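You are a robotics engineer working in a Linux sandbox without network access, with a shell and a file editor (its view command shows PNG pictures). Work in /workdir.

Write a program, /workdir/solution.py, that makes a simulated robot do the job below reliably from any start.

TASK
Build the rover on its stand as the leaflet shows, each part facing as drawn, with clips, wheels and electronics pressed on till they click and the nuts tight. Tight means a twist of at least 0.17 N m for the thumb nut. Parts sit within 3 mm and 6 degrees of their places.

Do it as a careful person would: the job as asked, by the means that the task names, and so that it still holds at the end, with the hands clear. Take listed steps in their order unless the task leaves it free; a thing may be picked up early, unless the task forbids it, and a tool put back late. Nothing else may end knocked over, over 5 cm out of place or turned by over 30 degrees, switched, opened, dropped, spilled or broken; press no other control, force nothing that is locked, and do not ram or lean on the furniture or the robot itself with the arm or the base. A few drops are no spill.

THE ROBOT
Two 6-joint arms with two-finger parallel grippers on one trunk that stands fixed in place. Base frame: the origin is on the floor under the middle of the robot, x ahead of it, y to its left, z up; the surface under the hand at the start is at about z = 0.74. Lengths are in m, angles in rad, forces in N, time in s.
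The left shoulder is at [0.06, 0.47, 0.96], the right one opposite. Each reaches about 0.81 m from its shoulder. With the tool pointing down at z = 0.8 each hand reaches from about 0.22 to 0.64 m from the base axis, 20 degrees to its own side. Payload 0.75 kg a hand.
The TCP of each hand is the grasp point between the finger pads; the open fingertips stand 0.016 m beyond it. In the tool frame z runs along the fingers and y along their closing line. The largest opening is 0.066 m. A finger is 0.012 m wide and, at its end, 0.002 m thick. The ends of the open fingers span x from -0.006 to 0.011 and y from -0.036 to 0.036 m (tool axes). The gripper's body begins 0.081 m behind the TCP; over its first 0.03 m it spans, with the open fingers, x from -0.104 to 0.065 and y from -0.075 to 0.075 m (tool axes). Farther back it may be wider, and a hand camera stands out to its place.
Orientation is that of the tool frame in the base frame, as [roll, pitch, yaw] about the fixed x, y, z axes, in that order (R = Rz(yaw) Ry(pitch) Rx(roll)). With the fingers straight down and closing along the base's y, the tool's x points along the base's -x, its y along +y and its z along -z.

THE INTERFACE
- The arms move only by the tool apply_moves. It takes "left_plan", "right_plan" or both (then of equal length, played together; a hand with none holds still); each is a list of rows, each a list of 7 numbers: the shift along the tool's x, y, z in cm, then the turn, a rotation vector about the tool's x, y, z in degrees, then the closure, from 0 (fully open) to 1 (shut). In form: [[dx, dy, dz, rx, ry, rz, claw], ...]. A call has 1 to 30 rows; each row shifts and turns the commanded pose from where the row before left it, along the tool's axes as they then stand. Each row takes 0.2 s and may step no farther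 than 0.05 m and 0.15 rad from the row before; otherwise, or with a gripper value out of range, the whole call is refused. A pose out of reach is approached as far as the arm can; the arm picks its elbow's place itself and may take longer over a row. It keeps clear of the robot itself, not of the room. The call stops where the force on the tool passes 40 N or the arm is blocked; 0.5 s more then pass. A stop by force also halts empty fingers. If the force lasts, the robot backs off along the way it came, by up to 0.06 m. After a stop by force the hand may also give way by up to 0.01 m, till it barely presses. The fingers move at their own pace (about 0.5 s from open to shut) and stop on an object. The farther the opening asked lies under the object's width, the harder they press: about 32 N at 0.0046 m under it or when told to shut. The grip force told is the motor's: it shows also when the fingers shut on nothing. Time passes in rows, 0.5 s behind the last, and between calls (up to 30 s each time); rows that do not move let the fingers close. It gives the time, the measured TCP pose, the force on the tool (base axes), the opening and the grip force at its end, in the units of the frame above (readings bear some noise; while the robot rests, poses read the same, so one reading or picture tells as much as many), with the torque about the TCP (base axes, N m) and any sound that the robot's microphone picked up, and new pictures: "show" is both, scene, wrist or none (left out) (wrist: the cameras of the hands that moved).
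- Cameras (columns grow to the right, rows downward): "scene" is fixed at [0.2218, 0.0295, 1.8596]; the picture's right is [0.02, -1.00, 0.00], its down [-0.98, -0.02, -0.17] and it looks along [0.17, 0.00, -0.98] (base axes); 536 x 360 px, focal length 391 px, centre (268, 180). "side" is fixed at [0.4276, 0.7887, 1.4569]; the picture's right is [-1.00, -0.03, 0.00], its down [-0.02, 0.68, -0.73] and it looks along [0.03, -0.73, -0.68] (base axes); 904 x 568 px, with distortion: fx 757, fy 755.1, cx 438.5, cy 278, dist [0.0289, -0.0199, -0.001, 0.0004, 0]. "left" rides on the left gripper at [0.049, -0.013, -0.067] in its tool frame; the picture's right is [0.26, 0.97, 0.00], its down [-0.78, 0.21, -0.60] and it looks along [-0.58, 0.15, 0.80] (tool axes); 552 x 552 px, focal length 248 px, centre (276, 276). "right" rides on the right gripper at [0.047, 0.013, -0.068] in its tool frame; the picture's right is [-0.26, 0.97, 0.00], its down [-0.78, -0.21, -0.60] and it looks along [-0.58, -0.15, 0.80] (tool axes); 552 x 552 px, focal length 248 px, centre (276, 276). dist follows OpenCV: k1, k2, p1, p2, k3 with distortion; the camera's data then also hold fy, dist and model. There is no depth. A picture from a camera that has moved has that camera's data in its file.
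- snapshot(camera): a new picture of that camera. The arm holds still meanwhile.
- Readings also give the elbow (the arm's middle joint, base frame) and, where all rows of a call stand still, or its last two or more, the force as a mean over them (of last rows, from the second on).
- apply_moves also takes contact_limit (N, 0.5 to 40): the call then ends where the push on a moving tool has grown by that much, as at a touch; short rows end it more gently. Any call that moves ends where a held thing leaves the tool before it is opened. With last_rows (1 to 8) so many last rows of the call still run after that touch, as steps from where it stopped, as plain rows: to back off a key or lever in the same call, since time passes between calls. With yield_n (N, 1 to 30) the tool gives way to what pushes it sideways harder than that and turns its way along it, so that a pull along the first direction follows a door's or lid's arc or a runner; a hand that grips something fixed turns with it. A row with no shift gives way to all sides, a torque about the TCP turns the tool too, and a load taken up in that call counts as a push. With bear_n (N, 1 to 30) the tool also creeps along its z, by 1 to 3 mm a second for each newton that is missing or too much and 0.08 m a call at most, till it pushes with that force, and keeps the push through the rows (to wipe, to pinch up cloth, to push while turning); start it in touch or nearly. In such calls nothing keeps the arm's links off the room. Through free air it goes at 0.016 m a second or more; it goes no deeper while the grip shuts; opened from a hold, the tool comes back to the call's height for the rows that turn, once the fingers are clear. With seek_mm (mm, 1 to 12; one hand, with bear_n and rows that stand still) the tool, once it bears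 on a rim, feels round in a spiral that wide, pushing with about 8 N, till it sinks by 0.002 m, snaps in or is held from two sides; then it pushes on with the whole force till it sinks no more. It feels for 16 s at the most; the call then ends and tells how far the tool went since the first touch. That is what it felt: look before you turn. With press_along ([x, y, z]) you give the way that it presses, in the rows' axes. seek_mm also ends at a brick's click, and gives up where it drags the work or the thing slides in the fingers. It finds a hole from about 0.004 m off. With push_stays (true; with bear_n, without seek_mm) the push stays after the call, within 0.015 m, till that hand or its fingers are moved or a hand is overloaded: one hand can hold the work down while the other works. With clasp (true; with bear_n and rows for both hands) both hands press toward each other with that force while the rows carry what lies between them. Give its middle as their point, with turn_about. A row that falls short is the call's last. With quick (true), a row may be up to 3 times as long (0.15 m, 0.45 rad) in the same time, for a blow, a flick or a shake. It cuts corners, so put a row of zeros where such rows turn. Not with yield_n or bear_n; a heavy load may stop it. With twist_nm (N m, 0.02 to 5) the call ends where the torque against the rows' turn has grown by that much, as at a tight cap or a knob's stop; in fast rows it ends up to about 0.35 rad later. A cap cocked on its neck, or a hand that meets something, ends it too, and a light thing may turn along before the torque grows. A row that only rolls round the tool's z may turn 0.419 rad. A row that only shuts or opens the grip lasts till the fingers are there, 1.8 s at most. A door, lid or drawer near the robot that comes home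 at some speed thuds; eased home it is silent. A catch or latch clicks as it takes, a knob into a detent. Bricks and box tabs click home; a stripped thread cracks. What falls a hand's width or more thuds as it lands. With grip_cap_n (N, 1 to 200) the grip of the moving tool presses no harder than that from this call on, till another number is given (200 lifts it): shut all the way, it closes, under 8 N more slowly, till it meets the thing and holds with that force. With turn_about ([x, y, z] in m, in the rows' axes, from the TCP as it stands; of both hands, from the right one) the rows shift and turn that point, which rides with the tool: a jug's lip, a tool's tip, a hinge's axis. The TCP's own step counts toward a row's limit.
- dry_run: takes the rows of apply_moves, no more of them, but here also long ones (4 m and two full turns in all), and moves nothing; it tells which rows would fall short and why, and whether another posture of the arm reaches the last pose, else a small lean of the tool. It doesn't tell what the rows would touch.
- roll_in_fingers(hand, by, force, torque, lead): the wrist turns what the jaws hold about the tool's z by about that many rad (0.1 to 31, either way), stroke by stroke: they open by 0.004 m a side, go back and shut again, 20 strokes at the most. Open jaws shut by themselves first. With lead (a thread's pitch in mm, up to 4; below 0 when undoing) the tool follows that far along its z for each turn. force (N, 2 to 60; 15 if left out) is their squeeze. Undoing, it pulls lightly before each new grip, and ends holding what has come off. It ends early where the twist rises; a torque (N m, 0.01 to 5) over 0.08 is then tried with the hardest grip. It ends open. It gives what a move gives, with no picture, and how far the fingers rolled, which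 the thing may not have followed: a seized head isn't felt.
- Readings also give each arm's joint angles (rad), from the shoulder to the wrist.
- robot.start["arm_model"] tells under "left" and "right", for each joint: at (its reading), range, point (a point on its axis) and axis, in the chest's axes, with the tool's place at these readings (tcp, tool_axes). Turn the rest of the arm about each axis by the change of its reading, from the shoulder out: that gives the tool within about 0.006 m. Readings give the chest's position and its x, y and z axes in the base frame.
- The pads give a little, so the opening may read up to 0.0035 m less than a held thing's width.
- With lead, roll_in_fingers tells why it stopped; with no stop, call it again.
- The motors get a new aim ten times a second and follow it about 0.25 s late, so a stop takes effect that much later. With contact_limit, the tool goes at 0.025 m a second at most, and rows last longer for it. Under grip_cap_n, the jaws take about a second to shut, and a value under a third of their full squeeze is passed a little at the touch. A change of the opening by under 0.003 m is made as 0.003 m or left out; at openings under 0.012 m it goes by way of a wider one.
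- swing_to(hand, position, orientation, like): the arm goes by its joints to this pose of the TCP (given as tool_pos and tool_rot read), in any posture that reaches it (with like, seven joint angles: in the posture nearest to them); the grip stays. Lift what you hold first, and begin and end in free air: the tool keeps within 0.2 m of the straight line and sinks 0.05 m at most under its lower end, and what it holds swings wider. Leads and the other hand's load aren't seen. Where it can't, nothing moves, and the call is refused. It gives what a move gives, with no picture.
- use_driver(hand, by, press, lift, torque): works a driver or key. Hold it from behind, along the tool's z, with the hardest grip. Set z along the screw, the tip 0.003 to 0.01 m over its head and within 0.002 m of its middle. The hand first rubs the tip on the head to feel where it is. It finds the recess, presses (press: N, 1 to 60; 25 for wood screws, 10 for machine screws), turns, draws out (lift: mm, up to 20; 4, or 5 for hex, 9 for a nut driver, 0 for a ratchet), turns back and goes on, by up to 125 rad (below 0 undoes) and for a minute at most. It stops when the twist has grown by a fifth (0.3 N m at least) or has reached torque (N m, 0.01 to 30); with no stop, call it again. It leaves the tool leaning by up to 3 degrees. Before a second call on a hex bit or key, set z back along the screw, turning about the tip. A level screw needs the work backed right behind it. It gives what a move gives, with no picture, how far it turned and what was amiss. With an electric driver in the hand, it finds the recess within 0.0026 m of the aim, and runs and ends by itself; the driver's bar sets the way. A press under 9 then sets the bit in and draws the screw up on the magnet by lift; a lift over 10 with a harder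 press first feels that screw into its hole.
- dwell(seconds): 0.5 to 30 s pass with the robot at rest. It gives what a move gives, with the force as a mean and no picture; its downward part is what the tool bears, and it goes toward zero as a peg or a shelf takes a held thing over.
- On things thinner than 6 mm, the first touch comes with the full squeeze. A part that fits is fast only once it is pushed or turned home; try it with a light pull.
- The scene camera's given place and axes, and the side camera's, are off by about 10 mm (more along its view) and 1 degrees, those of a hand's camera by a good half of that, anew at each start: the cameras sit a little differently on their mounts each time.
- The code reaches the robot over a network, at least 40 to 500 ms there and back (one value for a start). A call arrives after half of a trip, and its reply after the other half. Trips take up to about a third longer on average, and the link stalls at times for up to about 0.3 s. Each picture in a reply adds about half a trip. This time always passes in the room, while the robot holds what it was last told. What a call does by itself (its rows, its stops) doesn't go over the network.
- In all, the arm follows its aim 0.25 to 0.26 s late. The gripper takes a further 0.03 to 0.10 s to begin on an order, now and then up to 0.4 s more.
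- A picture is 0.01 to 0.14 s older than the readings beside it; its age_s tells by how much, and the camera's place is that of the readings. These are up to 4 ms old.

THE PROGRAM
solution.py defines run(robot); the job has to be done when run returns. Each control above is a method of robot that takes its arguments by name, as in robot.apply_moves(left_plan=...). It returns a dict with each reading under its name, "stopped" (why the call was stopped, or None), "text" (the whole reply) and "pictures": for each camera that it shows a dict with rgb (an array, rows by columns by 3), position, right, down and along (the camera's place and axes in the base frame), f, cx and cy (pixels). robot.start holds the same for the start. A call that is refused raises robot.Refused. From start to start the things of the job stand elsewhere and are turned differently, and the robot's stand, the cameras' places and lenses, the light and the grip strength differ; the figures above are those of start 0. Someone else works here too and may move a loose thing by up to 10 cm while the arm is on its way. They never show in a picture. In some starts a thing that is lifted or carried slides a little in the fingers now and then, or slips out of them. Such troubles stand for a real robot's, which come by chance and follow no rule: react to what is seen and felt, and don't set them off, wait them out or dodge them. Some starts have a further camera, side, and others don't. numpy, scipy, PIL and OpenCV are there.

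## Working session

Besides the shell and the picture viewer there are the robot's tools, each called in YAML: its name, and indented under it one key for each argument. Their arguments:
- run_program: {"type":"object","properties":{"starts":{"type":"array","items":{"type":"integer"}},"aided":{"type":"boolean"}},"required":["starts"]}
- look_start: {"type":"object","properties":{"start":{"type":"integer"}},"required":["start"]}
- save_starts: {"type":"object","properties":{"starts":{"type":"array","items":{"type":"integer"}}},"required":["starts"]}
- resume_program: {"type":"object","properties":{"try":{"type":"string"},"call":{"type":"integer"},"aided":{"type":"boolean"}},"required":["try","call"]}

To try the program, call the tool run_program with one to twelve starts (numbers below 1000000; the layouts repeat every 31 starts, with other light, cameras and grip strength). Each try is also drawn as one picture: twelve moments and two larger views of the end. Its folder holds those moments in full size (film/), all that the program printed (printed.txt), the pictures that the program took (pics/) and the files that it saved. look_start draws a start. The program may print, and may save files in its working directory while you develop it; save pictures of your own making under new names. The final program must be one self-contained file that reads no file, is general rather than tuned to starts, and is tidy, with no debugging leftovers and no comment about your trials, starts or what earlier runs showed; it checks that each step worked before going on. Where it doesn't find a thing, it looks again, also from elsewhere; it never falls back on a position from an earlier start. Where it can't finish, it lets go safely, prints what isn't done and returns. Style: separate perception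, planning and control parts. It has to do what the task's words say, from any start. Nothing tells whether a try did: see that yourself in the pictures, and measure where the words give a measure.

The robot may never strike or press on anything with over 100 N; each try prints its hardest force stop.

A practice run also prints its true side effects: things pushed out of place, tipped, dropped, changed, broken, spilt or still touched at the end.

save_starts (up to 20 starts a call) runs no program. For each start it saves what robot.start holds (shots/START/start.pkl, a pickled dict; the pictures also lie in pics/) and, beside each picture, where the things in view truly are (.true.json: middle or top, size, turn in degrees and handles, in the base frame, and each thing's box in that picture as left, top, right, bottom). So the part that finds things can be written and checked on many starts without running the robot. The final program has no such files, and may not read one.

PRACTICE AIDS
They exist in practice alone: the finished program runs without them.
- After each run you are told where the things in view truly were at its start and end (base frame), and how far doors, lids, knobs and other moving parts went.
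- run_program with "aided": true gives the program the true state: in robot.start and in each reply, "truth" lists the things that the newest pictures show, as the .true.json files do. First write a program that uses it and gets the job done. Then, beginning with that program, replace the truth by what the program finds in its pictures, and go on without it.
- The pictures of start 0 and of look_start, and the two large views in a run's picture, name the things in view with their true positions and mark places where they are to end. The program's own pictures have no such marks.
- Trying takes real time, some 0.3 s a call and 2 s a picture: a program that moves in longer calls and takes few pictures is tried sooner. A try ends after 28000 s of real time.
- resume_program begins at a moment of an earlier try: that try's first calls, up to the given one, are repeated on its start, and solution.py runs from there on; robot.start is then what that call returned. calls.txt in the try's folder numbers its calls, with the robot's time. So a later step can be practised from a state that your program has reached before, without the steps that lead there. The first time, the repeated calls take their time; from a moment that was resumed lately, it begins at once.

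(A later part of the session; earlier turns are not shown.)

```bash
cd /workdir && cat src/i_handling.py
```

```text
class Fitting:
    """A held part on its way into a seat."""

    def __init__(self, visit, host):
        self.arm, self.load, self.seat, self.host = visit.arm, visit.arm.held, visit.stop.seat, host
        self.within = inv(host.T) @ self.load.kind.nearest(host.T @ self.seat.T, visit.T @ self.load.T)
        self.way = host.T[:3, :3] @ self.seat.way
        self.tips, self.planned = apply(inv(self.within) @ self.seat.T, self.seat.tips), visit.T

    def tip(self):
        """The middle of the points that touch first, in the tool's frame."""
        return apply(self.load.T, self.tips.mean(0))

    def aim(self, short, aside=0, turn=0.0):
        """The tool's pose with the part so far short of home, shifted aside and turned about its way."""
        home = self.host.T @ self.within
        return pose(aside - self.way * short) @ spin(turn * self.way, apply(home, self.tips.mean(0))) @ home @ inv(self.load.T)

    def onward(self, start, distance):
        """The tool's pose, turned as at a start, with the tips so much farther along their way than they are now."""
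        return pose(apply(self.arm.tool(), self.tip()) + self.way * distance - apply(start, self.tip())) @ start

    def push(self, force):
        return force * self.host.T[:3, :3] @ (self.seat.way + self.seat.lean)

    def strayed(self):
        """Whether the part has shifted so much in the fingers that the hand would leave its planned way."""
        miss = gap(self.planned @ pose(PAD), self.aim(0) @ pose(PAD))
        return norm(miss[:3]) > 9 or norm(miss[3:]) > 12 * DEG

    def misses(self):
        return apply(self.host.T @ self.within, self.tips) - apply(self.arm.tool() @ self.load.T, self.tips)

    def short(self):
        """How far the hindmost tip is from home."""
        return (self.misses() @ self.way).max()

    def aside(self):
        miss = self.misses().mean(0)
        return self.way * (self.way @ miss) - miss


class Handler(Station):
    """Takes parts up and puts them down or into their seats."""

    def pinpoint(self, picture, part):
        """Makes sure that a part is where the map has it, or finds it close by."""
        poses = [spin(angle * DEG * EZ, part.middle()) @ part.T for angle in (0, -12, 12)]
        others = [other for other in self.world.parts if other is not part]
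        results = []
        for T in [part.T] + [T for _, T in match_poses(picture, part.shape, poses, 12, others)[:2]]:
            trial = Part(part.kind, T)
            fit = Fit([(picture, trial)], [Finder.tie(trial)], others).run(6, 400)
            results.append((fit.quality(trial)[0] + 0.05 * (T is part.T), trial.T))
        quality, T = max(results, key=lambda entry: entry[0])
        shift = np.abs(apply(T, part.shape.corners) - apply(part.kind.nearest(part.T, T), part.shape.corners)).max()
        note("pinpoint", part.kind.name, round(quality, 2), round(shift, 1))  #D
        if quality < 0.35:
            part.absences = 9
            raise Trouble(f"the {part.kind.name} is not where it was")
        if shift > 2.5:
            self.world.moved(part, T)

    def close_on(self, visit, part, narrowest, widest):
        """Brings the open fingers around a part and shuts them. They have to stop between two openings."""
        arm, grip = visit.arm, inv(part.T) @ visit.T
        arm.set_opening(visit.grasp.opening)
        self.go(arm, straight(arm.chain, visit.T, 40 * EZ)[-1], still=2, show="wrist")
        picture = arm.picture()
        self.pinpoint(picture, part)
        self.world.observe(picture, part, True)
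        note_look(self, arm, picture, part)  #D
        arm.close_in(part.T @ grip, PAD, -EZ, [16], show="wrist")
        self.look(arm, part)
        arm.reach_in(part.T @ grip, [10, 4, 0])
        arm.set_opening(0, show="wrist")
        if not narrowest < arm.opening < widest:
            arm.failures.append(arm.tool())
            arm.set_opening(visit.grasp.opening)
            arm.glide(pose(visit.stop.out) @ arm.tool())
            part.absences = 9
            raise Trouble(f"the {part.kind.name} is not properly between the fingers")

    def lift(self, visit, part, grip):
        """Makes a pinched part the hand's load and raises it, after drawing it out from under the rover if need be."""
        arm = visit.arm
        self.world.remove(part)
        arm.held = Load(part.kind, inv(arm.tool()) @ part.T, grip, arm.opening + 1)
        arm.held.refused = visit.grasp.cost >= CARRY_ONLY
        arm.held.settle(arm.picture(), self.world.parts)
        rover = Room([other.solid() for other in self.world.parts if other.seat or other.kind is STAND])
        if part.seat is None and Router(arm.chain, arm.bodies()[1:], rover).headroom(arm.tool(), 0 * EZ) < 3:
            arm.glide(pose(self.router(arm).sidestep(arm.tool())) @ arm.tool())
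        arm.glide(pose(1.2 * visit.stop.out) @ arm.tool(), show="wrist")
        self.look(arm)

    def take(self, visit, part):
        grasp = visit.grasp
        square = inv(part.T) @ part.kind.nearest(part.T, visit.T @ inv(grasp.T)) @ grasp.T
        widest = max(width for _, axis, width, _ in part.kind.pinches if abs(axis @ grasp.T[:3, 1]) > 0.9 and width < grasp.opening)
        self.close_on(visit, part, grasp.width - 5.5, widest + 2.5)
        self.lift(visit, part, square)

    def fetch(self, visit, part):
        """Catches a part however it lies, and lays it down where the hands get at it well."""
        grip = inv(part.T) @ visit.T
        self.close_on(visit, part, 2.5, OPENING)
        self.lift(visit, part, grip)
        self.unload(visit.arm)

    def let_go(self, arm, opening, seat=None, levels=None):
        """Opens the fingers and lifts the hand. Returns the part that it leaves."""
        arm.relax()
        part = Part(arm.held.kind, arm.tool() @ arm.held.T, seat, levels)
        arm.set_opening(opening)
        arm.held = None
        self.world.parts.append(part)
        arm.glide(pose(35 * EZ) @ arm.tool(), show="wrist")
        return part

    def park(self, visit):
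        arm = visit.arm
        goal = arm.held.kind.nearest(visit.stop.T, visit.T @ arm.held.T)
        self.go(arm, straight(arm.chain, goal @ inv(arm.held.T), 18 * EZ)[-1], still=2, show="wrist")
        self.look(arm)
        arm.close_in(goal @ inv(arm.held.T), PAD, -EZ, [6])
        arm.glide(pose(-2 * EZ) @ goal @ inv(arm.held.T))
        part = self.let_go(arm, visit.grasp.opening)
        part.T = part.kind.settled(part.T)
        picture = arm.picture()
        self.pinpoint(picture, part)
        self.world.observe(picture, part, True)
        note_look(self, arm, picture, part)  #D

    def rehearse(self, visit):
        """Looks at a host with the empty hand, from where a large load will hide it."""
        arm, seat = visit.arm, visit.stop.seat
        arm.set_opening(visit.grasp.opening)
        self.go(arm, straight(arm.chain, visit.T, (seat.depth + 8) * EZ)[-1], still=2, show="wrist")
        self.look(arm, self.world.of(seat.host)[0], True)

    def unload(self, arm):
        """Lays a load down as it hangs in the fingers, and looks how it came to lie."""
        T = plan_unloading(self.world, arm)
        if T is None:
            raise Trouble(f"there is no room to lay the {arm.held.kind.name} down")
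        self.go(arm, arm.chain.solve(pose(20 * EZ) @ T))
        arm.close_in(T, PAD, -EZ, [10, 4, 0])
        part = self.let_go(arm, arm.opening + 12)
        self.world.remove(part)
        self.search_around(part.middle())

    def enter(self, fitting, aside, turn):
        """Nears a seat and feels whether the held part goes in."""
        arm, depth, way = fitting.arm, fitting.seat.depth, fitting.way
        arm.close_in(fitting.aim(depth, aside, turn), fitting.tip(), way, [11, 7], show="wrist")
        self.look(arm, fitting.host)
        self.check_pose(fitting)
        arm.close_in(fitting.aim(depth, aside, turn), fitting.tip(), way, [4.5, 2])
        note("before", fitting.misses().mean(0), gap(arm.tool(), fitting.aim(depth))[3:] / DEG)  #D
        if fitting.seat.fix == "squeeze":
            arm.glide(fitting.aim(depth - 3, aside, turn), step=1.5, push=fitting.push(1.5), show="wrist")
        else:
            arm.glide(fitting.aim(depth - 7, aside, turn), step=2.5, show="wrist")
        self.look(arm, fitting.host)
        note("probe", aside, round(turn / DEG, 1), fitting.misses().mean(0), fitting.misses() @ way, arm.force)  #D
        return fitting.short() < depth - (1.2 if fitting.seat.fix == "squeeze" else 2.3)

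    @staticmethod
    def check_pose(fitting):
        if fitting.strayed():
            raise Trouble(f"the {fitting.seat.kind.name} has shifted in the fingers")

    def slide(self, fitting):
        """Moves a part that has entered its seat on, as far as it goes without force. Returns whether that is home.

        A wheel goes by short steps and a light push, as a long step that is held up would tip the rover.
        """
        arm, seat, start = fitting.arm, fitting.seat, fitting.aim(0)
        end = seat.slack - 2 if seat.fix == "screw" else 1.5 if seat.fix == "squeeze" else 0
        stride, push = (3, fitting.push(1.5)) if seat.fix == "squeeze" else (12, None)
        while fitting.short() > end + 1 and norm(fitting.aside()) < 4.5 and not arm.clicked():
            short = fitting.short()
            arm.glide(fitting.onward(start, min(stride, short - end + 3)), step=stride / 4, push=push, show="wrist")
            self.look(arm, fitting.host)
            note("advance", fitting.misses().mean(0), fitting.misses() @ fitting.way, arm.force)  #D
            if fitting.short() > short - stride / 6:
                break
        return fitting.short() < seat.slack

    def press(self, fitting):
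        """Pushes harder and harder till the part clicks or something gives way."""
        arm, seat = fitting.arm, fitting.seat
        arm.aim, rest, start = arm.reading, arm.posture(), apply(arm.tool(), PAD)
        for force in (6, 9, 12, 16, 20, 25):
            if arm.clicked() or norm(apply(arm.tool(), PAD) - start) > seat.slack + 2:
                break
            arm.follow([rest], 2, push=fitting.push(force))
            note("push", force, arm.force, apply(arm.tool(), PAD) - start)  #D

    def back_out(self, fitting):
        """Draws the held part straight out of its seat."""
        arm = fitting.arm
        arm.glide(pose(fitting.way * min(fitting.short() - fitting.seat.depth - 16, 0)) @ arm.tool(), show="wrist")

    def insert(self, fitting):
        """Brings a held part home in its seat, trying places around the likeliest one."""
        arm, seat, presses = fitting.arm, fitting.seat, 0
        for aside, turn in search_pattern(fitting.way, norm(np.ptp(fitting.tips, axis=0)), 1.5 if seat.kind is WHEEL else 0.9):
            if self.enter(fitting, aside, turn) and self.slide(fitting):
                if seat.fix != "click":
                    return
                self.press(fitting)
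                presses += 1
            if seat.fix in ("click", "squeeze") and arm.clicked():
                return
            if presses == 2:
                break
            self.back_out(fitting)
            self.look(arm, fitting.host, True)
        arm.held.refused = True
        arm.failures.append(fitting.planned)
        raise Trouble(f"the {seat.kind.name} does not go home in its seat")

    def misfit(self, part, pictures):
        """How well pictures show a part near its seat, its pose, and how far off that is as a share of what is allowed."""
        host, others = self.world.of(part.seat.host)[0], [other for other in self.world.parts if other is not part]
        home, results = part.kind.nearest(host.T @ part.seat.T, part.T), []
        for T, reach, favour in ((home, 3, 0.05), (part.T, 8, 0)):
            trial = Part(part.kind, T)
            fit = Fit([(picture, trial) for picture in pictures], [Tie(trial, reach / 2, reach * 0.6 * DEG)], others).run(reach, 400)
            results.append((fit.quality(trial)[0] + favour, trial.T))
        quality, T = max(results, key=lambda entry: entry[0])
        miss = gap(home, part.kind.nearest(T, home))
        note("misfit", part.kind.name, len(pictures), round(quality, 2), miss * [1, 1, 1, 57, 57, 57])  #D
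        return quality, T, max(norm(miss[:3]) / 3, norm(miss[3:]) / (6 * DEG))

    def confirm(self, arm, part, caught):
        """Makes sure that a part that was let go sits in its seat; in doubt it looks from two more sides.

        caught: whether it was heard or felt to take hold, so that only clear pictures can tell otherwise.
        """
        host = self.world.of(part.seat.host)[0]
        pictures = [self.look(arm, host, True)[0]]
        quality, T, share = self.misfit(part, pictures)
        if quality < 0.42 or share > 0.7:
            outward = unit((part.middle() - arm.chain.shoulder) * [1, 1, 0])
            for side in SIDES:
                picture = self.view(arm, part.middle(), 140, unit(0.5 * outward + 0.6 * side * np.cross(EZ, outward) - EZ))
                if picture:
                    self.world.observe(picture, host, True)
                    note_look(self, arm, picture, host)  #D
                    pictures.append(picture)
            quality, T, share = self.misfit(part, pictures)
        if quality < (0.15 if caught else 0.33):
            self.world.remove(part)
            self.search_around(part.middle())
            raise Trouble(f"the {part.kind.name} is not in its seat")
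        if share > (1.6 if caught else 1) and quality > 0.33:
            part.levels = [T]
            self.world.moved(part, T)
            raise Trouble(f"the {part.kind.name} sits askew")

    def mount(self, visit):
        arm, seat, host = visit.arm, visit.stop.seat, self.world.of(visit.stop.seat.host)[0]
        fitting, arm.sounds = Fitting(visit, host), ""
        self.check_pose(fitting)
        self.go(arm, straight(arm.chain, fitting.aim(seat.depth + 12), 10 * EZ)[-1], still=2, show="wrist")
        self.look(arm, host, True)
        self.check_pose(fitting)
        try:
            self.insert(fitting)
        except Trouble:
            if arm.gripping() and not arm.clicked():
                arm.relax()
                self.back_out(fitting)
                raise
        note("seated", fitting.misses().mean(0))  #D
        part = self.let_go(arm, visit.grasp.opening, seat, [host.T @ seat.T])
        if seat.fix in ("screw", "squeeze"):
            self.look(arm, host, True)
        else:
            self.confirm(arm, part, arm.clicked())
            part.fast = seat.fix == "drop" or arm.clicked()

    def overhang(self, arm, wheel):
        """How much farther than usual a wheel, which may droop, stands out on its shaft."""
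        host, others = self.world.of(CHASSIS)[0], [other for other in self.world.parts if other is not wheel]
        picture, results = self.look(arm, host)[0], []
        home = host.T @ wheel.seat.T
        for out, droop in ((2, 0), (6, 0), (10, 0), (6, 16), (10, 12), (10, 24)):
            trial = Part(WHEEL, home @ pose(out * EX, rot(droop * DEG * EY)))
            fit = Fit([(picture, trial)], [Tie(trial, 3, 6 * DEG)], others).run(8, 400)
            results.append((fit.quality(trial)[0], apply(inv(home) @ trial.T, WHEEL.body.corners)[:, 0].max() - 17))
        quality, overhang = max(results)
        note("overhang", round(quality, 2), round(overhang, 1))  #D
        if quality < 0.35:
            self.confirm(arm, wheel, False)
            raise Trouble("the wheel is hard to make out")
        return max(overhang, 0)

    def squeeze(self, wheel):
        """Presses a wheel home by pinching it together with its motor, which leaves the rover at rest."""
        host = self.world.of(wheel.seat.host)[0]
        home = Part(WHEEL, host.T @ wheel.seat.T)
        visits = plan_pinch(self.arms, home, self.world.obstacles(), WHEEL_AND_MOTOR)[1]
        if not visits:
            raise Trouble("no hand can press the wheel on")
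        arm, grip = visits[0].arm, inv(host.T) @ visits[0].T
        arm.set_opening(OPENING)
        self.go(arm, straight(arm.chain, host.T @ grip, 45 * EZ)[-1], still=2, show="wrist")
        outward = pose(self.overhang(arm, wheel) * home.T[:3, 0])
        arm.close_in(outward @ host.T @ grip, PAD, -EZ, [40, 28, 17], show="wrist")
        self.look(arm, host)
        arm.reach_in(host.T @ grip, [16, 10, 4, 0])
        note("at squeeze", apply(host.T @ grip, PAD) - apply(arm.tool(), PAD), arm.hand, round(angle_between(grip[:3, 2], -EZ) / DEG))  #D
        arm.sounds = ""
        arm.set_opening(0)
        note("squeezed", apply(host.T @ grip, PAD) - apply(arm.tool(), PAD), arm.opening)  #D
        clicked, flush = arm.clicked(), 47 < arm.opening < 50
        arm.set_opening(OPENING)
        arm.glide(pose(45 * EZ) @ arm.tool(), show="wrist")
        self.confirm(arm, wheel, clicked)
        if not clicked and not flush:
            raise Trouble("the wheel does not click")
        wheel.fast = True

    def regrip(self, arm, nut, height, path):
        """Takes the open fingers along a path over a nut on its post, and shuts them on it at the end."""
        arm.glide(*(pose((height + 11) * EZ) @ nut.T @ tool for tool in path), step=5, turn=0.15, show="wrist")
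        self.look(arm, nut)
        arm.reach_in(pose(height * EZ) @ nut.T @ path[-1], [8, 5, 2.5, 0] if arm.lost else [4, 0])
        arm.set_opening(0)
        if abs(arm.opening - 22.6) > 2.5:
            raise Trouble("the thumb nut is not properly between the fingers")

    def screw(self, nut):
        """Turns a nut down its post till the twist rises, tightens it, and feels once more that it holds."""
        arm, stroke = plan_stroke(self.world, self.arms, nut)
        if arm is None:
            raise Trouble("no hand can turn the thumb nut")
        arm.set_opening(32)
        self.go(arm, straight(arm.chain, nut.T @ stroke[0], 25 * EZ)[-1], still=2, show="wrist")
        self.look(arm, nut, True)
        arm.close_in(nut.T @ stroke[0], PAD, -EZ, [19])
        stage, at = 0, 0
        while stage < 3:
            if nut.turned > 1.6 * THREAD_TURN:
                raise Trouble("the thumb nut does not get tight")
            height = max(THREAD_TURN - nut.turned, 0) * THREAD_LEAD + (nut.levels[0] - nut.T)[2, 3] - 0.5
            self.regrip(arm, nut, height, stroke[at::-1])
            poses = pose((height - 1) * EZ) @ nut.T @ stroke[1:]
            stalled = arm.wind(poses[:5], TIGHT_TWIST) if stage == 1 else arm.wind(poses, SEATED_TWIST)
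            at = int(np.argmin([norm(gap(nut.T @ tool, arm.tool())[3:]) for tool in stroke]))
            nut.turned += at * STROKE_STEP
            stage = stage + 1 if stage == 1 or stalled and nut.turned > 0.8 * THREAD_TURN else 0
            note("turn", round(nut.turned, 1), stalled, stage, at, apply(pose(height * EZ) @ nut.T @ stroke[at], PAD) - apply(arm.tool(), PAD), round(arm.opening, 1), [(t['yaw'], t['centre'][2]) for t in arm.reply.get('truth', []) if 'nut' in t['name'] and norm(t['centre'][:2] - nut.T[:2, 3] / 1000) < 0.02])  #D
            arm.set_opening(32)
        arm.glide(pose(30 * EZ) @ arm.tool(), show="wrist")
        self.look(arm, nut)
        self.confirm(arm, nut, True)
        nut.fast = True
```

```bash
cd /workdir && cat src/d_map.py src/g_control.py
```

```text
# ======================================================================================
# Perception: the map of the table, and the arms' calibration against it
# ======================================================================================

def soften(information, covariance):
    """Information that is left when a further error is added."""
    return np.linalg.solve(np.eye(6) + information @ covariance, information)


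class Calibration:
    """What parts one arm's readings from the truth: joint offsets, bending under weight and the camera's mount."""

    SPREAD = np.r_[np.array([1.2, 1.2, 1.2, 2, 2, 3.5]) * DEG, 1e-6, 0.0015, 0.003, 0.01, 0.015, 1e-6,
                   [7] * 3, [0.7 * DEG] * 3]
    LOCAL_SPREAD = np.array([1.2, 1.2, 1.5, 3, 3, 4]) / 1000

    def __init__(self, chain, mount):
        self.chain, self.first_mount = chain, mount
        self.values, self.prior = np.zeros(18), np.diag(self.SPREAD ** -2)
        self.local, self.local_doubt, self.locality = np.zeros(6), np.diag(self.LOCAL_SPREAD ** 2), np.zeros(6)

    def nearness(self, q):
        """How much the local offsets, which come from the last pictures, still say about a posture."""
        return np.exp(-(((q - self.locality) / [0.5, 0.5, 0.5, 1.2, 1.0, 2.0]) ** 2).sum(-1, keepdims=True))

    def error(self, q, local=True):
        return self.values[:6] + self.values[6:12] * self.chain.links(q)[2] + local * self.nearness(q) * self.local

    def true(self, reading):
        return reading + self.error(reading)

    def reading(self, q):
        return q - self.error(q - self.values[:6])

    def mount(self):
        return twist(self.values[12:], FINGERTIP) @ self.first_mount

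    def camera(self, reading):
        return self.chain.tool(self.true(reading)) @ self.mount()

    def slopes(self, readings, points):
        """How points that ride with the camera move and turn with each value."""
        origins, axes, torque, T = self.chain.links(readings + self.error(readings, local=False))
        joints = carried_along(points[:, None], origins, axes)
        tool_axes, tip = T[:, :3, :3].transpose(0, 2, 1), T[:, :3, :3] @ FINGERTIP + T[:, :3, 3]
        shifts = np.concatenate([tool_axes, 0 * tool_axes], -1)
        slopes = [joints, joints * torque[..., None], shifts, carried_along(points[:, None], tip[:, None], tool_axes)]
        return T @ self.mount(), np.concatenate(slopes, 1).transpose(0, 2, 1)

    def localise(self, reading, terms):
        """Updates the local offsets by the slopes, weights and misses of one picture's sightings."""
        kept = 0.93 * self.nearness(reading)
        information = np.linalg.inv(kept ** 2 * self.local_doubt + (1 - kept ** 2) * np.diag(self.LOCAL_SPREAD ** 2))
        pull = information @ (kept * self.local)
        for slope, weights, miss in terms:
            information, pull = information + slope.T @ weights @ slope, pull + slope.T @ weights @ miss
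        self.local_doubt, self.locality = np.linalg.inv(information), reading
        self.local = self.local_doubt @ pull

    def find_fingers(self, pictures):
        """Takes the camera's mount from where the open fingers show, against the background of several pictures."""
        view = copy.copy(pictures[0])
        view.levels, view.hidden = np.mean([p.levels for p in pictures], 0).astype(np.uint16), 0 * view.hidden
        fingers, fits = Thing(finger_shape(OPENING), np.eye(4)), []
        for depth in (-12, -6, 0, 6, 12):
            view.T = self.first_mount
            for _, T in match_poses(view, fingers.shape, [pose(view.T[:3, 2] * depth)], 20, level=False):
                view.T = inv(T) @ self.first_mount
                fit = Fit([(view, fingers)], [Tie(view, 7, 0.6 * DEG)]).run(8)
                fits.append((fit.quality(fingers)[0], view.T, fit.information))
        quality, self.first_mount, information = max(fits, key=lambda entry: entry[0])
        note("fingers", round(quality, 2), self.first_mount[:3, 3])  #D
        L = lever(self.first_mount[:3, 3] - FINGERTIP)
        self.prior[12:, 12:] = soften(L.T @ information @ L, np.diag(np.repeat([0.3, 0.4 * DEG], 3) ** 2))


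class WristPicture(Picture):
    """A picture from a hand's camera, with the fingers left out."""

    def __init__(self, data, calibration, reading, opening, holding):
        super().__init__(data)
        self.calibration, self.reading, self.opening, self.holding = calibration, reading, opening, holding
        self.screen()

    def place(self):
        self.T = self.calibration.camera(self.reading)

    def screen(self):
        self.place()
        tool = inv(self.calibration.mount())
        joints = self.calibration.chain.links(self.calibration.true(self.reading))[0][1:4]
        limbs = [Thing(limb_shape(), pose(a, turn_onto(EZ, b - a))) for a, b in zip(joints, joints[1:])]
        self.hidden = self.cover([Thing(finger_root_shape(self.opening), self.T @ tool), *limbs], 10)
        if self.holding:
            self.riders = [Thing(finger_shape(self.opening, 0.7), tool)]
        else:
            self.hidden |= self.cover([Thing(finger_shape(self.opening, 0.7), self.T @ tool)], 2)


class Part(Thing):
    """A thing of a known kind. seat: where it sits on the rover; levels: poses that tell its height and lean there."""

    def __init__(self, kind, T, seat=None, levels=None):
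        super().__init__(kind.shape, T)
        self.kind, self.body, self.seat, self.levels = kind, kind.body, seat, levels
        self.absences, self.fast, self.turned = 0, False, 0.0

    def middle(self):
        return apply(self.T, self.shape.centre)

    def loose(self):
        return self.kind in KIT and self.seat is None

    def solid(self):
        return Thing(self.body, self.T, self)


class Load(Part):
    """A part in a hand. Its poses are in the tool's frame; the anchor is where it was when last it moved there."""

    def __init__(self, kind, T, grip, width):
        """grip: the tool's pose in the part's frame with the pinched faces flat between the fingers."""
        super().__init__(kind, T)
        self.anchor, self.pinch, self.across, self.width = self.T, apply(grip, PAD), grip[:3, 1], width
        self.refused = False

    def settle(self, picture, others):
        """Takes its pose from a picture in which the fingers have just shut on it where it lay."""
        tool = picture.T @ inv(picture.calibration.mount())
        centred = pose((0, -apply(self.T, self.pinch)[1], 0)) @ self.T
        results = []
        for T in (centred, spin(self.squaring(), PAD) @ centred):
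            thing = Thing(self.shape, tool @ T)
            ties = [Tie(thing, (1.5, 1.5, 0.4), np.array([1, 1, 4]) * DEG, at=pose(apply(tool, PAD)))]
            results.append((Fit([(picture, thing)], ties, others).run(8, 500).quality(thing)[0], inv(tool) @ thing.T))
        quality, T = max(results, key=lambda entry: entry[0])
        note("settle", round(quality, 2), gap(self.T, T) * [1, 1, 1, 57, 57, 57], "pinch at", apply(T, self.pinch))  #D
        self.T = self.anchor = T

    def squaring(self):
        """The turn by which the fingers bring the pinched faces flat against themselves."""
        return rotvec(turn_onto(self.T[:3, :3] @ self.across, EY))

    def follow(self, picture, others):
        """Takes its pose from a picture, allowing for a slip. Returns how well the picture bears it out."""
        tool = picture.T @ inv(picture.calibration.mount())

        def fit(T, shift, turn, reach):
            thing = Thing(self.shape, tool @ T)
            ties = [Tie(thing, shift, np.array(turn) * DEG, at=tool @ pose(PAD))]
            return Fit([(picture, thing)], ties, others).run(reach, 500).outlines[0]

        firm, slipped = fit(self.anchor, 0.3, 0.4, 3), fit(self.anchor, (3, 0.5, 3), (1.5, 8, 1.5), 10)
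        if max(firm.quality(), slipped.quality()) < 0.4:
            tries = [pose(shift) @ spin(angle * DEG * EY, PAD) @ self.anchor
                     for angle in (-24, -12, 0, 12, 24) for shift in (0 * EZ, 5 * EZ)]
            slipped = max([slipped] + [fit(T, (4, 0.5, 4), (2, 8, 2), 12) for T in tries], key=Outline.quality)
        outline = slipped if slipped.outdoes(firm) else firm
        self.T = inv(tool) @ outline.thing.T
        if outline is slipped:
            note("SLIP", gap(self.anchor, self.T) * [1, 1, 1, 57, 57, 57], round(firm.quality(), 2), round(outline.quality(), 2), round(firm.support().sum()), round(outline.support().sum()))  #D
            self.anchor = self.T
        note("load", self.kind.name, round(outline.quality(), 2), gap(self.anchor, self.T) * [1, 1, 1, 57, 57, 57], "free", gap(self.anchor, inv(tool) @ slipped.thing.T) * [1, 1, 1, 57, 57, 57], round(slipped.quality(), 2))  #D
        picture.riders.append(Thing(self.body, inv(picture.calibration.mount()) @ self.T))
        return outline.quality()


class Sighting:
    """Where one picture shows a part, relative to the camera."""

    def __init__(self, outline, part):
        picture = outline.picture
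        self.calibration, self.reading, self.part = picture.calibration, picture.reading, part
        self.seen, information = outline.evidence()
        ray = inv(self.seen)[:3, 3] - part.shape.centre
        extent = np.ptp(picture.project(outline.points()), axis=0).mean() + 1
        floor = np.diag(np.repeat([0.2 + 0.001 * norm(ray), 0.2 * DEG + 0.3 / extent], 3) ** 2)
        floor[:3, :3] += np.outer(ray, ray) * (0.5 / extent + 0.01 * (part.kind is WHEEL)) ** 2
        if part.kind.axle is not None:
            floor[3:, 3:] += 1e4 * np.outer(part.kind.axle, part.kind.axle)
        self.information = soften(information, floor)

    def repeated_by(self, picture, within=0.15):
        return picture.calibration is self.calibration and np.abs(picture.reading - self.reading).max() < within


class World:
    """What stands where, as far as the pictures have told."""

    def __init__(self, calibrations):
        self.calibrations, self.sightings = calibrations, []
        self.parts, self.clutter, self.table = [], [Thing(trunk_shape(), np.eye(4))], np.zeros((0, 3))
        self.around_deck = []

    def of(self, kind):
        return [part for part in self.parts if part.kind is kind]

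    def add(self, part):
        """Enters a part that was found. The table reaches at least that far, and a cradle under it will stay."""
        self.parts.append(part)
        self.table = np.vstack([self.table, part.middle()])
        footing = pose((*part.T[:2, 3], TABLE_Z), rot(np.arctan2(part.T[1, 0], part.T[0, 0]) * EZ))
        if part.kind.cradle and abs(part.T[2, 3] - part.kind.perches[0][2, 3]) < 2.5:
            self.clutter.append(Thing(part.kind.cradle, footing))
        if part.kind is DECK and not self.around_deck:
            self.around_deck.append(Thing(Shape([(slab(100, 130, 60, (0, 15)), "wood")], 8), footing))

    def unsafe(self):
        """Where nothing should be put down: around the rover, and where the deck's rest may lie hidden."""
        return [Thing(rover_shadow(True), self.of(STAND)[0].T)] + self.around_deck * (not self.of(DECK_REST))

    def remove(self, part):
        self.parts.remove(part)

    def moved(self, part, T):
        """Gives a part a new pose; its earlier sightings stay with the old one."""
        ghost = copy.copy(part)
        for sighting in self.sightings:
            sighting.part = ghost if sighting.part is part else sighting.part
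        part.T, part.absences = T, 0

    def obstacles(self, without=None, clutter=True):
        return [part.solid() for part in self.parts if part is not without] + self.clutter * clutter

    def register(self, picture, reach=4, parts=None, slack=1.0):
        """Sets a picture's camera by the known parts in it, and notes where it shows them. Returns their qualities."""
        parts = [part for part in (self.parts if parts is None else parts)
                 if picture.share_seen(part) > 0.15 and norm(part.middle() - picture.T[:3, 3]) < 12 * part.shape.radius + 200]
        stand_ins = [Thing(part.shape, part.T) for part in parts]
        ties = [Tie(picture, 2 * slack, 0.4 * DEG * slack)] + [Tie(thing, slack, slack * DEG) for thing in stand_ins]
        others = [part for part in self.parts if part not in parts]
        fit = Fit([(picture, thing) for thing in stand_ins], ties, others).run(reach, 400)
        qualities = {}
        for part, outline in zip(parts, fit.outlines):
            if outline.weight.sum() > 6:
                qualities[part] = outline.quality()
                if qualities[part] > 0.4:
                    self.sightings = [s for s in self.sightings if not (s.part is part and s.repeated_by(picture))]
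                    self.sightings.append(Sighting(outline, part))
                    part.absences = 0
                elif qualities[part] < 0.2 and outline.weight.sum() > 15:
                    part.absences += 1
        return qualities

    def observe(self, picture, focus, thorough):
        """Corrects the arm's pose by a picture, going mainly by one part; if thorough, also the whole map."""
        qualities = self.register(picture)
        if thorough:
            self.adjust(1)
        sightings = [sighting for sighting in self.sightings if sighting.reading is picture.reading]
        if qualities.get(focus, 0) <= 0.4:
            sightings += [sighting for sighting in self.sightings if sighting.part is focus and sighting.repeated_by(picture, 0.25)]
        doubt = np.diag(np.repeat([0.5, 0.5 * DEG], 3) ** 2)
        picture.calibration.localise(picture.reading, [
            (-slope[:, :6], weights if part is focus else soften(weights, doubt), miss)
            for part, slope, weights, miss in self.terms(sightings, 6.0)])
        picture.place()
        note("observe", " ".join(f"{'*' * (s.part is focus)}{s.part.kind.name[:5]}:{qualities.get(s.part, 0):.2f}({s.miss[0]:.1f},{s.miss[1]:.1f},{s.miss[2]:.1f})" for s in sightings), "low", [(p.kind.name[:5], round(q, 2)) for p, q in qualities.items() if q <= 0.4], "local", picture.calibration.local * 1000)  #D
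        return qualities

    def adjust(self, rounds=3):
        """Finds the calibrations and the parts' poses that agree best with all sightings."""
        parts = list(dict.fromkeys(sighting.part for sighting in self.sightings))
        first = 18 * len(self.calibrations)
        slots = {part: first + 6 * k + np.arange(6) for k, part in enumerate(parts)}
        for turn in range(rounds):
            leniency = 4.0 * 3 ** (rounds - 1 - turn)
            information, pull = np.zeros((first + 6 * len(parts),) * 2), np.zeros(first + 6 * len(parts))
            for number, calibration in enumerate(self.calibrations):
                own = 18 * number + np.arange(18)
                information[np.ix_(own, own)] += calibration.prior
                pull[own] -= calibration.prior @ calibration.values
                sightings = [sighting for sighting in self.sightings if sighting.calibration is calibration]
                for part, slope, weights, miss in self.terms(sightings, leniency):
                    index = np.r_[own, slots[part]]
                    information[np.ix_(index, index)] += slope.T @ weights @ slope
                    pull[index] -= slope.T @ weights @ miss
            for part, index in slots.items():
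                weights, miss = self.lying(part, leniency)
                information[index, index] += weights + np.repeat([30.0, 0.3], 3) ** -2
                pull[index] += weights * miss
            change = np.linalg.solve(information, pull)
            for number, calibration in enumerate(self.calibrations):
                calibration.values = calibration.values + change[18 * number:18 * number + 18]
            for part, index in slots.items():
                part.T = twist(change[index], part.T[:3, 3]) @ part.T
                if part.kind.grounded(part.T)[2, 3] > part.T[2, 3] + 1:
                    part.T = part.kind.settled(part.T)

    @staticmethod
    def terms(sightings, leniency):
        """For each of some sightings by one arm: its part, and the slope, weights and size of its miss."""
        if not sightings:
            return
        cameras, slopes = sightings[0].calibration.slopes(np.array([s.reading for s in sightings]),
                                                          np.array([s.part.T[:3, 3] for s in sightings]))
        for sighting, camera, slope in zip(sightings, cameras, slopes):
            seen = camera @ sighting.seen
            T = sighting.part.T if sighting.part.kind.axle is None else sighting.part.kind.nearest(sighting.part.T, seen)
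            axes = np.kron(np.eye(2), seen[:3, :3])
            miss, weights = gap(seen, T), axes @ sighting.information @ axes.T
            sighting.miss, sighting.chi = miss, miss @ weights @ miss  #D
            yield sighting.part, np.c_[-slope, np.eye(6)], weights / (1 + miss @ weights @ miss / leniency ** 2), miss

    @staticmethod
    def lying(part, leniency):
        """Weights and misses of a part's height and lean, if it seems to lie flat."""
        miss = gap(part.T, part.kind.settled(part.T, part.levels))
        weights = np.array([0, 0, 0.3 ** -2, (0.2 * DEG) ** -2, (0.2 * DEG) ** -2, 0])
        if part.kind not in (STAND, LEAFLET):
            weights = weights / (1 + weights @ miss ** 2 / (1.5 * leniency) ** 2) ** 2
        return weights, miss


# ======================================================================================
# Control: one arm
# ======================================================================================

class Trouble(Exception):
    """A step did not go as planned."""


class Arm:
    """Moves one arm by its joints, allowing for their give and friction. Poses and postures are true ones.

    failures: the tool's poses in which a grasp or a fitting went wrong.
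    """

    STIFFNESS = np.array([45.0, 250, 230, 12, 115, 12])
    SAG = np.array([0, 2.85, 2.0, 0, 4.0, 0]) / 1000
    FRICTION = np.array([2.0, 3.5, 3.0, 1.0, 1.0, 2.0]) / 1000
    LOAD_FRICTION = np.array([0, 1.35, 0.2, 0, 0, 0]) / 1000
    DEADBAND = np.array([0.25, 0.5, 0.5, 1.0, 1.0, 2.0]) / 1000

    def __init__(self, robot, hand):
        self.robot, self.hand, side = robot, hand, 1 if hand == "left" else -1
        self.signs = np.array([-side, 1, 1, -side, 1, -side])
        self.chain = Chain((60, 470 * side, 960))
        self.home = np.array([0.35 * side, -0.5, 2.2, 0, 1.4, 0])
        self.closure, self.bias, self.held, self.sounds, self.failures = 0.0, np.eye(4), None, "", []
        self.read(robot.start)
        mount = inv(self.chain.tool(self.reading)) @ Picture(robot.start["pictures"][hand]).T
        self.calibration = Calibration(self.chain, mount)
        self.restart(self.reading, True)

    def restart(self, command, lost):
        """Takes a posture for the robot's own aim. lost: whether that is only a guess."""
        self.aim, self.command, self.told, self.lost = self.reading, command, self.chain.tool(command), lost

    def read(self, reply):
        """Takes over a reply's readings; the tool's pose sharpens the joint angles."""
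        q = np.array(reply[self.hand + "_joint angles"])[[0, 1, 3, 4, 5, 6]] * self.signs
        told = pose(np.array(reply[self.hand + "_tool_pos"]) * 1000,
                    Rotation.from_euler("xyz", reply[self.hand + "_tool_rot"]).as_matrix())
        origins, axes, _, T = self.chain.links(q)
        weights = np.repeat([1 / 0.08, 1 / 0.001], 3)
        slope = carried_along(T[:3, 3], origins, axes).T * weights[:, None]
        self.reading = q + np.linalg.solve(slope.T @ slope + np.eye(6) / 0.001 ** 2, slope.T @ (gap(T, told) * weights))
        self.opening = reply[self.hand + "_width"] * 1000
        self.force = np.array(reply.get(self.hand + "_mean force") or reply[self.hand + "_ft_force"])
        self.reply, self.sounds = reply, self.sounds + str(reply.get("heard") or "")
        if reply.get('heard'): note('HEARD', reply['heard'])  #D

    def posture(self):
        return self.calibration.true(self.reading)

    def tool(self):
        return self.chain.tool(self.posture())

    def clicked(self):
        """Whether the last thing heard was a part snapping in, and not one popping off."""
        return self.sounds.rfind("snap") > self.sounds.rfind("pop")

    def gripping(self):
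        """Whether the fingers are shut on something."""
        return self.closure == 1 and self.opening > 2.5

    def slipped(self):
        """Whether the fingers no longer have their load by the faces by which they lifted it."""
        return not self.gripping() or abs(self.opening - self.held.width) > 4

    def lead(self, q, way):
        """How far the command has to lie beyond a posture that is reached in this direction."""
        torque = self.chain.links(q)[2]
        drag = way * (self.FRICTION + self.LOAD_FRICTION * np.abs(torque))
        return drag - self.SAG * torque

    def swing(self, command):
        """Sets the robot's own aim outright. Only in free air."""
        T = self.chain.tool(command)
        self.read(self.robot.swing_to(hand=self.hand, position=(T[:3, 3] / 1000).tolist(),
                                      orientation=Rotation.from_matrix(T[:3, :3]).as_euler("xyz").tolist(),
                                      like=np.insert(command * self.signs, 2, 0).tolist()))
        self.restart(command, False)

    def spaced(self, commands):
        """Commanded postures, with more between them where a row would be too long."""
        spaced, last = [], self.command
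        for command in commands:
            for count in itertools.count(1):
                postures = last + (command - last) * np.linspace(0, 1, count + 1)[:, None]
                poses = self.chain.tool(postures)
                steps = np.array([gap(np.eye(4), inv(a) @ b) for a, b in zip(poses, poses[1:])])
                if np.linalg.norm(steps[:, :3], axis=1).max() < 48 and np.linalg.norm(steps[:, 3:], axis=1).max() < 0.145:
                    break
            spaced, last = spaced + list(postures[1:]), command
        return spaced

    def row(self, command):
        """The next row, toward a commanded posture. Rows count to two decimals; the rest goes into later ones."""
        step = gap(np.eye(4), inv(self.told) @ self.chain.tool(command))
        shift, turn = np.round(step[:3] / 10, 2), np.round(step[3:] / DEG, 2)
        self.command, self.told = command, self.told @ pose(shift * 10, rot(turn * DEG))
        return [float(value) for value in (*shift, *turn, self.closure)]

    def send(self, commands, **options):
        """Plays commanded postures. Returns False if the robot stopped or fell short."""
        commands = self.spaced(commands)
        while commands:
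            count = 30 if len(commands) > 34 else len(commands) if len(commands) <= 30 else len(commands) - 5
            rows, commands = [self.row(command) for command in commands[:count]], commands[count:]
            reply = self.robot.apply_moves(**{self.hand + "_plan": rows}, **({} if commands else options))
            self.read(reply)
            if reply["stopped"] or "out of reach" in reply["text"] or "would meet" in reply["text"]:
                note("STOPPED", self.hand, reply["stopped"] or reply["text"][:300].replace("\n", " "))  #D
                self.restart(self.reading + self.lead(self.reading, 0) / 2, True)
                return False
        return True

    def follow(self, path, still=0, push=None, **options):
        """Goes through postures, a row for each. push: a force (N) at the fingertips that swells meanwhile, then ends."""
        command, commands = self.command, []
        for goal in self.calibration.reading(np.array(path)):
            way = np.where(np.abs(goal - self.aim) > self.DEADBAND, np.sign(goal - self.aim), 0)
            self.aim = np.where(way, goal, self.aim)
            low, high = self.aim + self.lead(self.aim, -1), self.aim + self.lead(self.aim, 1)
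            command = np.where(way < 0, low, np.where(way > 0, high, np.clip(command, low, high)))
            commands.append(command)
        if push is not None:
            origins, axes, _, T = self.chain.links(self.aim)
            torque = carried_along(apply(T, FINGERTIP), origins, axes)[:, :3] @ push / 1000
            shares = np.r_[0, 0.35, 0.7, np.ones(len(commands) + 3), 0.5, 0]
            commands = list(commands + [command] * 8 + np.outer(shares, torque / self.STIFFNESS))
        return self.send(commands + commands[-1:] * still, **options)

    def paced(self, leg, speed):
        """Postures along a leg, a row apart, that start and end gently. Speed: mm a row."""
        leg = np.array(leg)
        fine = np.vstack([leg[:1]] + [sweep(a, b, 40)[1:] for a, b in zip(leg, leg[1:])])
        poses = self.chain.tool(fine)
        steps = np.array([gap(a, b) for a, b in zip(poses, poses[1:])])
        lengths = np.maximum(np.linalg.norm(steps[:, :3], axis=1) / speed, np.linalg.norm(steps[:, 3:], axis=1) / 0.14)
        marks = np.r_[0, np.cumsum(np.maximum(lengths, np.abs(np.diff(fine, axis=0)).max(1) / 0.2) + 1e-9)]
        count = int(np.ceil(marks[-1] + 1.5))
        pace = np.minimum(1, 0.25 + 0.4 * np.minimum(np.arange(count), np.arange(count)[::-1]))
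        at = np.cumsum(pace) / pace.sum() * marks[-1]
        return [np.array([np.interp(mark, marks, column) for column in fine.T]) for mark in at]

    def travel(self, legs, **options):
        if self.lost:
            with contextlib.suppress(self.robot.Refused):
                self.swing(self.reading + self.lead(self.reading, 0))
        self.bias = np.eye(4)
        return self.follow([q for leg in legs for q in self.paced(leg, 40)], **options)

    def glide(self, *poses, step=4.0, turn=0.05, still=2, **options):
        """Moves the tool straight from one nearby pose to the next, by about a step a row."""
        if not self.follow(self.line(poses, step, turn), still, **options):
            raise Trouble("the arm was stopped")

    def wind(self, poses, twist_nm):
        """Turns the tool through nearby poses. Returns whether the twist rose by so much that it ended there."""
        if self.follow(self.line(poses, 4.0, 0.15), twist_nm=twist_nm):
            return False
        if "torque grew" not in str(self.reply["stopped"]):
            raise Trouble("the arm was stopped")
        self.relax()
        return True

    def line(self, poses, step, turn):
        first = self.calibration.true(self.aim)
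        stops, path = [self.chain.tool(first)] + [self.bias @ T for T in poses], []
        for start, end in zip(stops, stops[1:]):
            miss = gap(start, end)
            count = int(max(norm(miss[:3]) / step, norm(miss[3:]) / turn)) + 1
            path += [blend(start, end, share) for share in np.linspace(0, 1, count + 1)[1:]]
        q = self.chain.solve(np.array(path))
        q[:, [3, 5]] = np.unwrap(np.vstack([first, q])[:, [3, 5]], axis=0)[1:]
        return np.clip(q, self.chain.LOW - 0.01, self.chain.HIGH + 0.01)

    def learn(self, point):
        """Allows from now on for how far the tool, at one of its points, fell short of its aim."""
        wanted = inv(self.bias) @ self.chain.tool(self.calibration.true(self.aim)) @ pose(point)
        miss = gap(self.tool() @ pose(point), wanted)
        self.bias = twist(miss * np.repeat([0.65, 0.5], 3), wanted[:3, 3]) @ self.bias

    def close_in(self, T, point, way, distances, **options):
        """Nears a pose in short steps through free air, each of which corrects the next."""
        for distance in distances:
            self.glide(pose(-way * distance) @ T, **(options if distance == distances[-1] else {}))
            self.learn(point)

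    def reach_in(self, T, distances):
        """Lowers the open fingers into a pose. If something keeps them from it, they rise again."""
        self.close_in(T, PAD, -EZ, distances)
        note("reached", apply(T, PAD) - apply(self.tool(), PAD))  #D
        if norm(apply(T, PAD) - apply(self.tool(), PAD)) > 6:
            self.failures.append(T)
            self.relax()
            self.glide(pose(30 * EZ) @ self.tool())
            raise Trouble("the open fingers meet something")

    def relax(self):
        """Takes back any push."""
        self.aim = self.reading
        self.send([self.reading + self.lead(self.reading, 0)] * 2)

    def set_opening(self, opening, **options):
        self.closure = float(np.clip(1 - opening / OPENING, 0, 1))
        self.send([self.command] * 2, **options)
        note("opening", opening, round(self.opening, 1), self.reply[self.hand + "_gripper_force"])  #D

    def picture(self):
        """The picture that came with the last move, or a new one."""
        data = (self.reply.get("pictures") or {}).get(self.hand) if self.reply is not self.robot.start else None
        if data is None:
            self.send([self.command] * 2, show="wrist")
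            data = self.reply["pictures"].get(self.hand) or self.robot.snapshot(camera=self.hand)["pictures"][self.hand]
        self.reply = {**self.reply, "pictures": None}
        return WristPicture(data, self.calibration, self.reading, self.opening, self.held is not None)

    def holds(self, kind):
        return self.held is not None and self.held.kind is kind

    def bodies(self):
        """The gripper and its load, in the tool's frame."""
        gripper = Thing(gripper_shape(self.hand, round(self.opening)), np.eye(4))
        return [gripper] + ([Thing(self.held.body, self.held.T)] if self.held else [])
```

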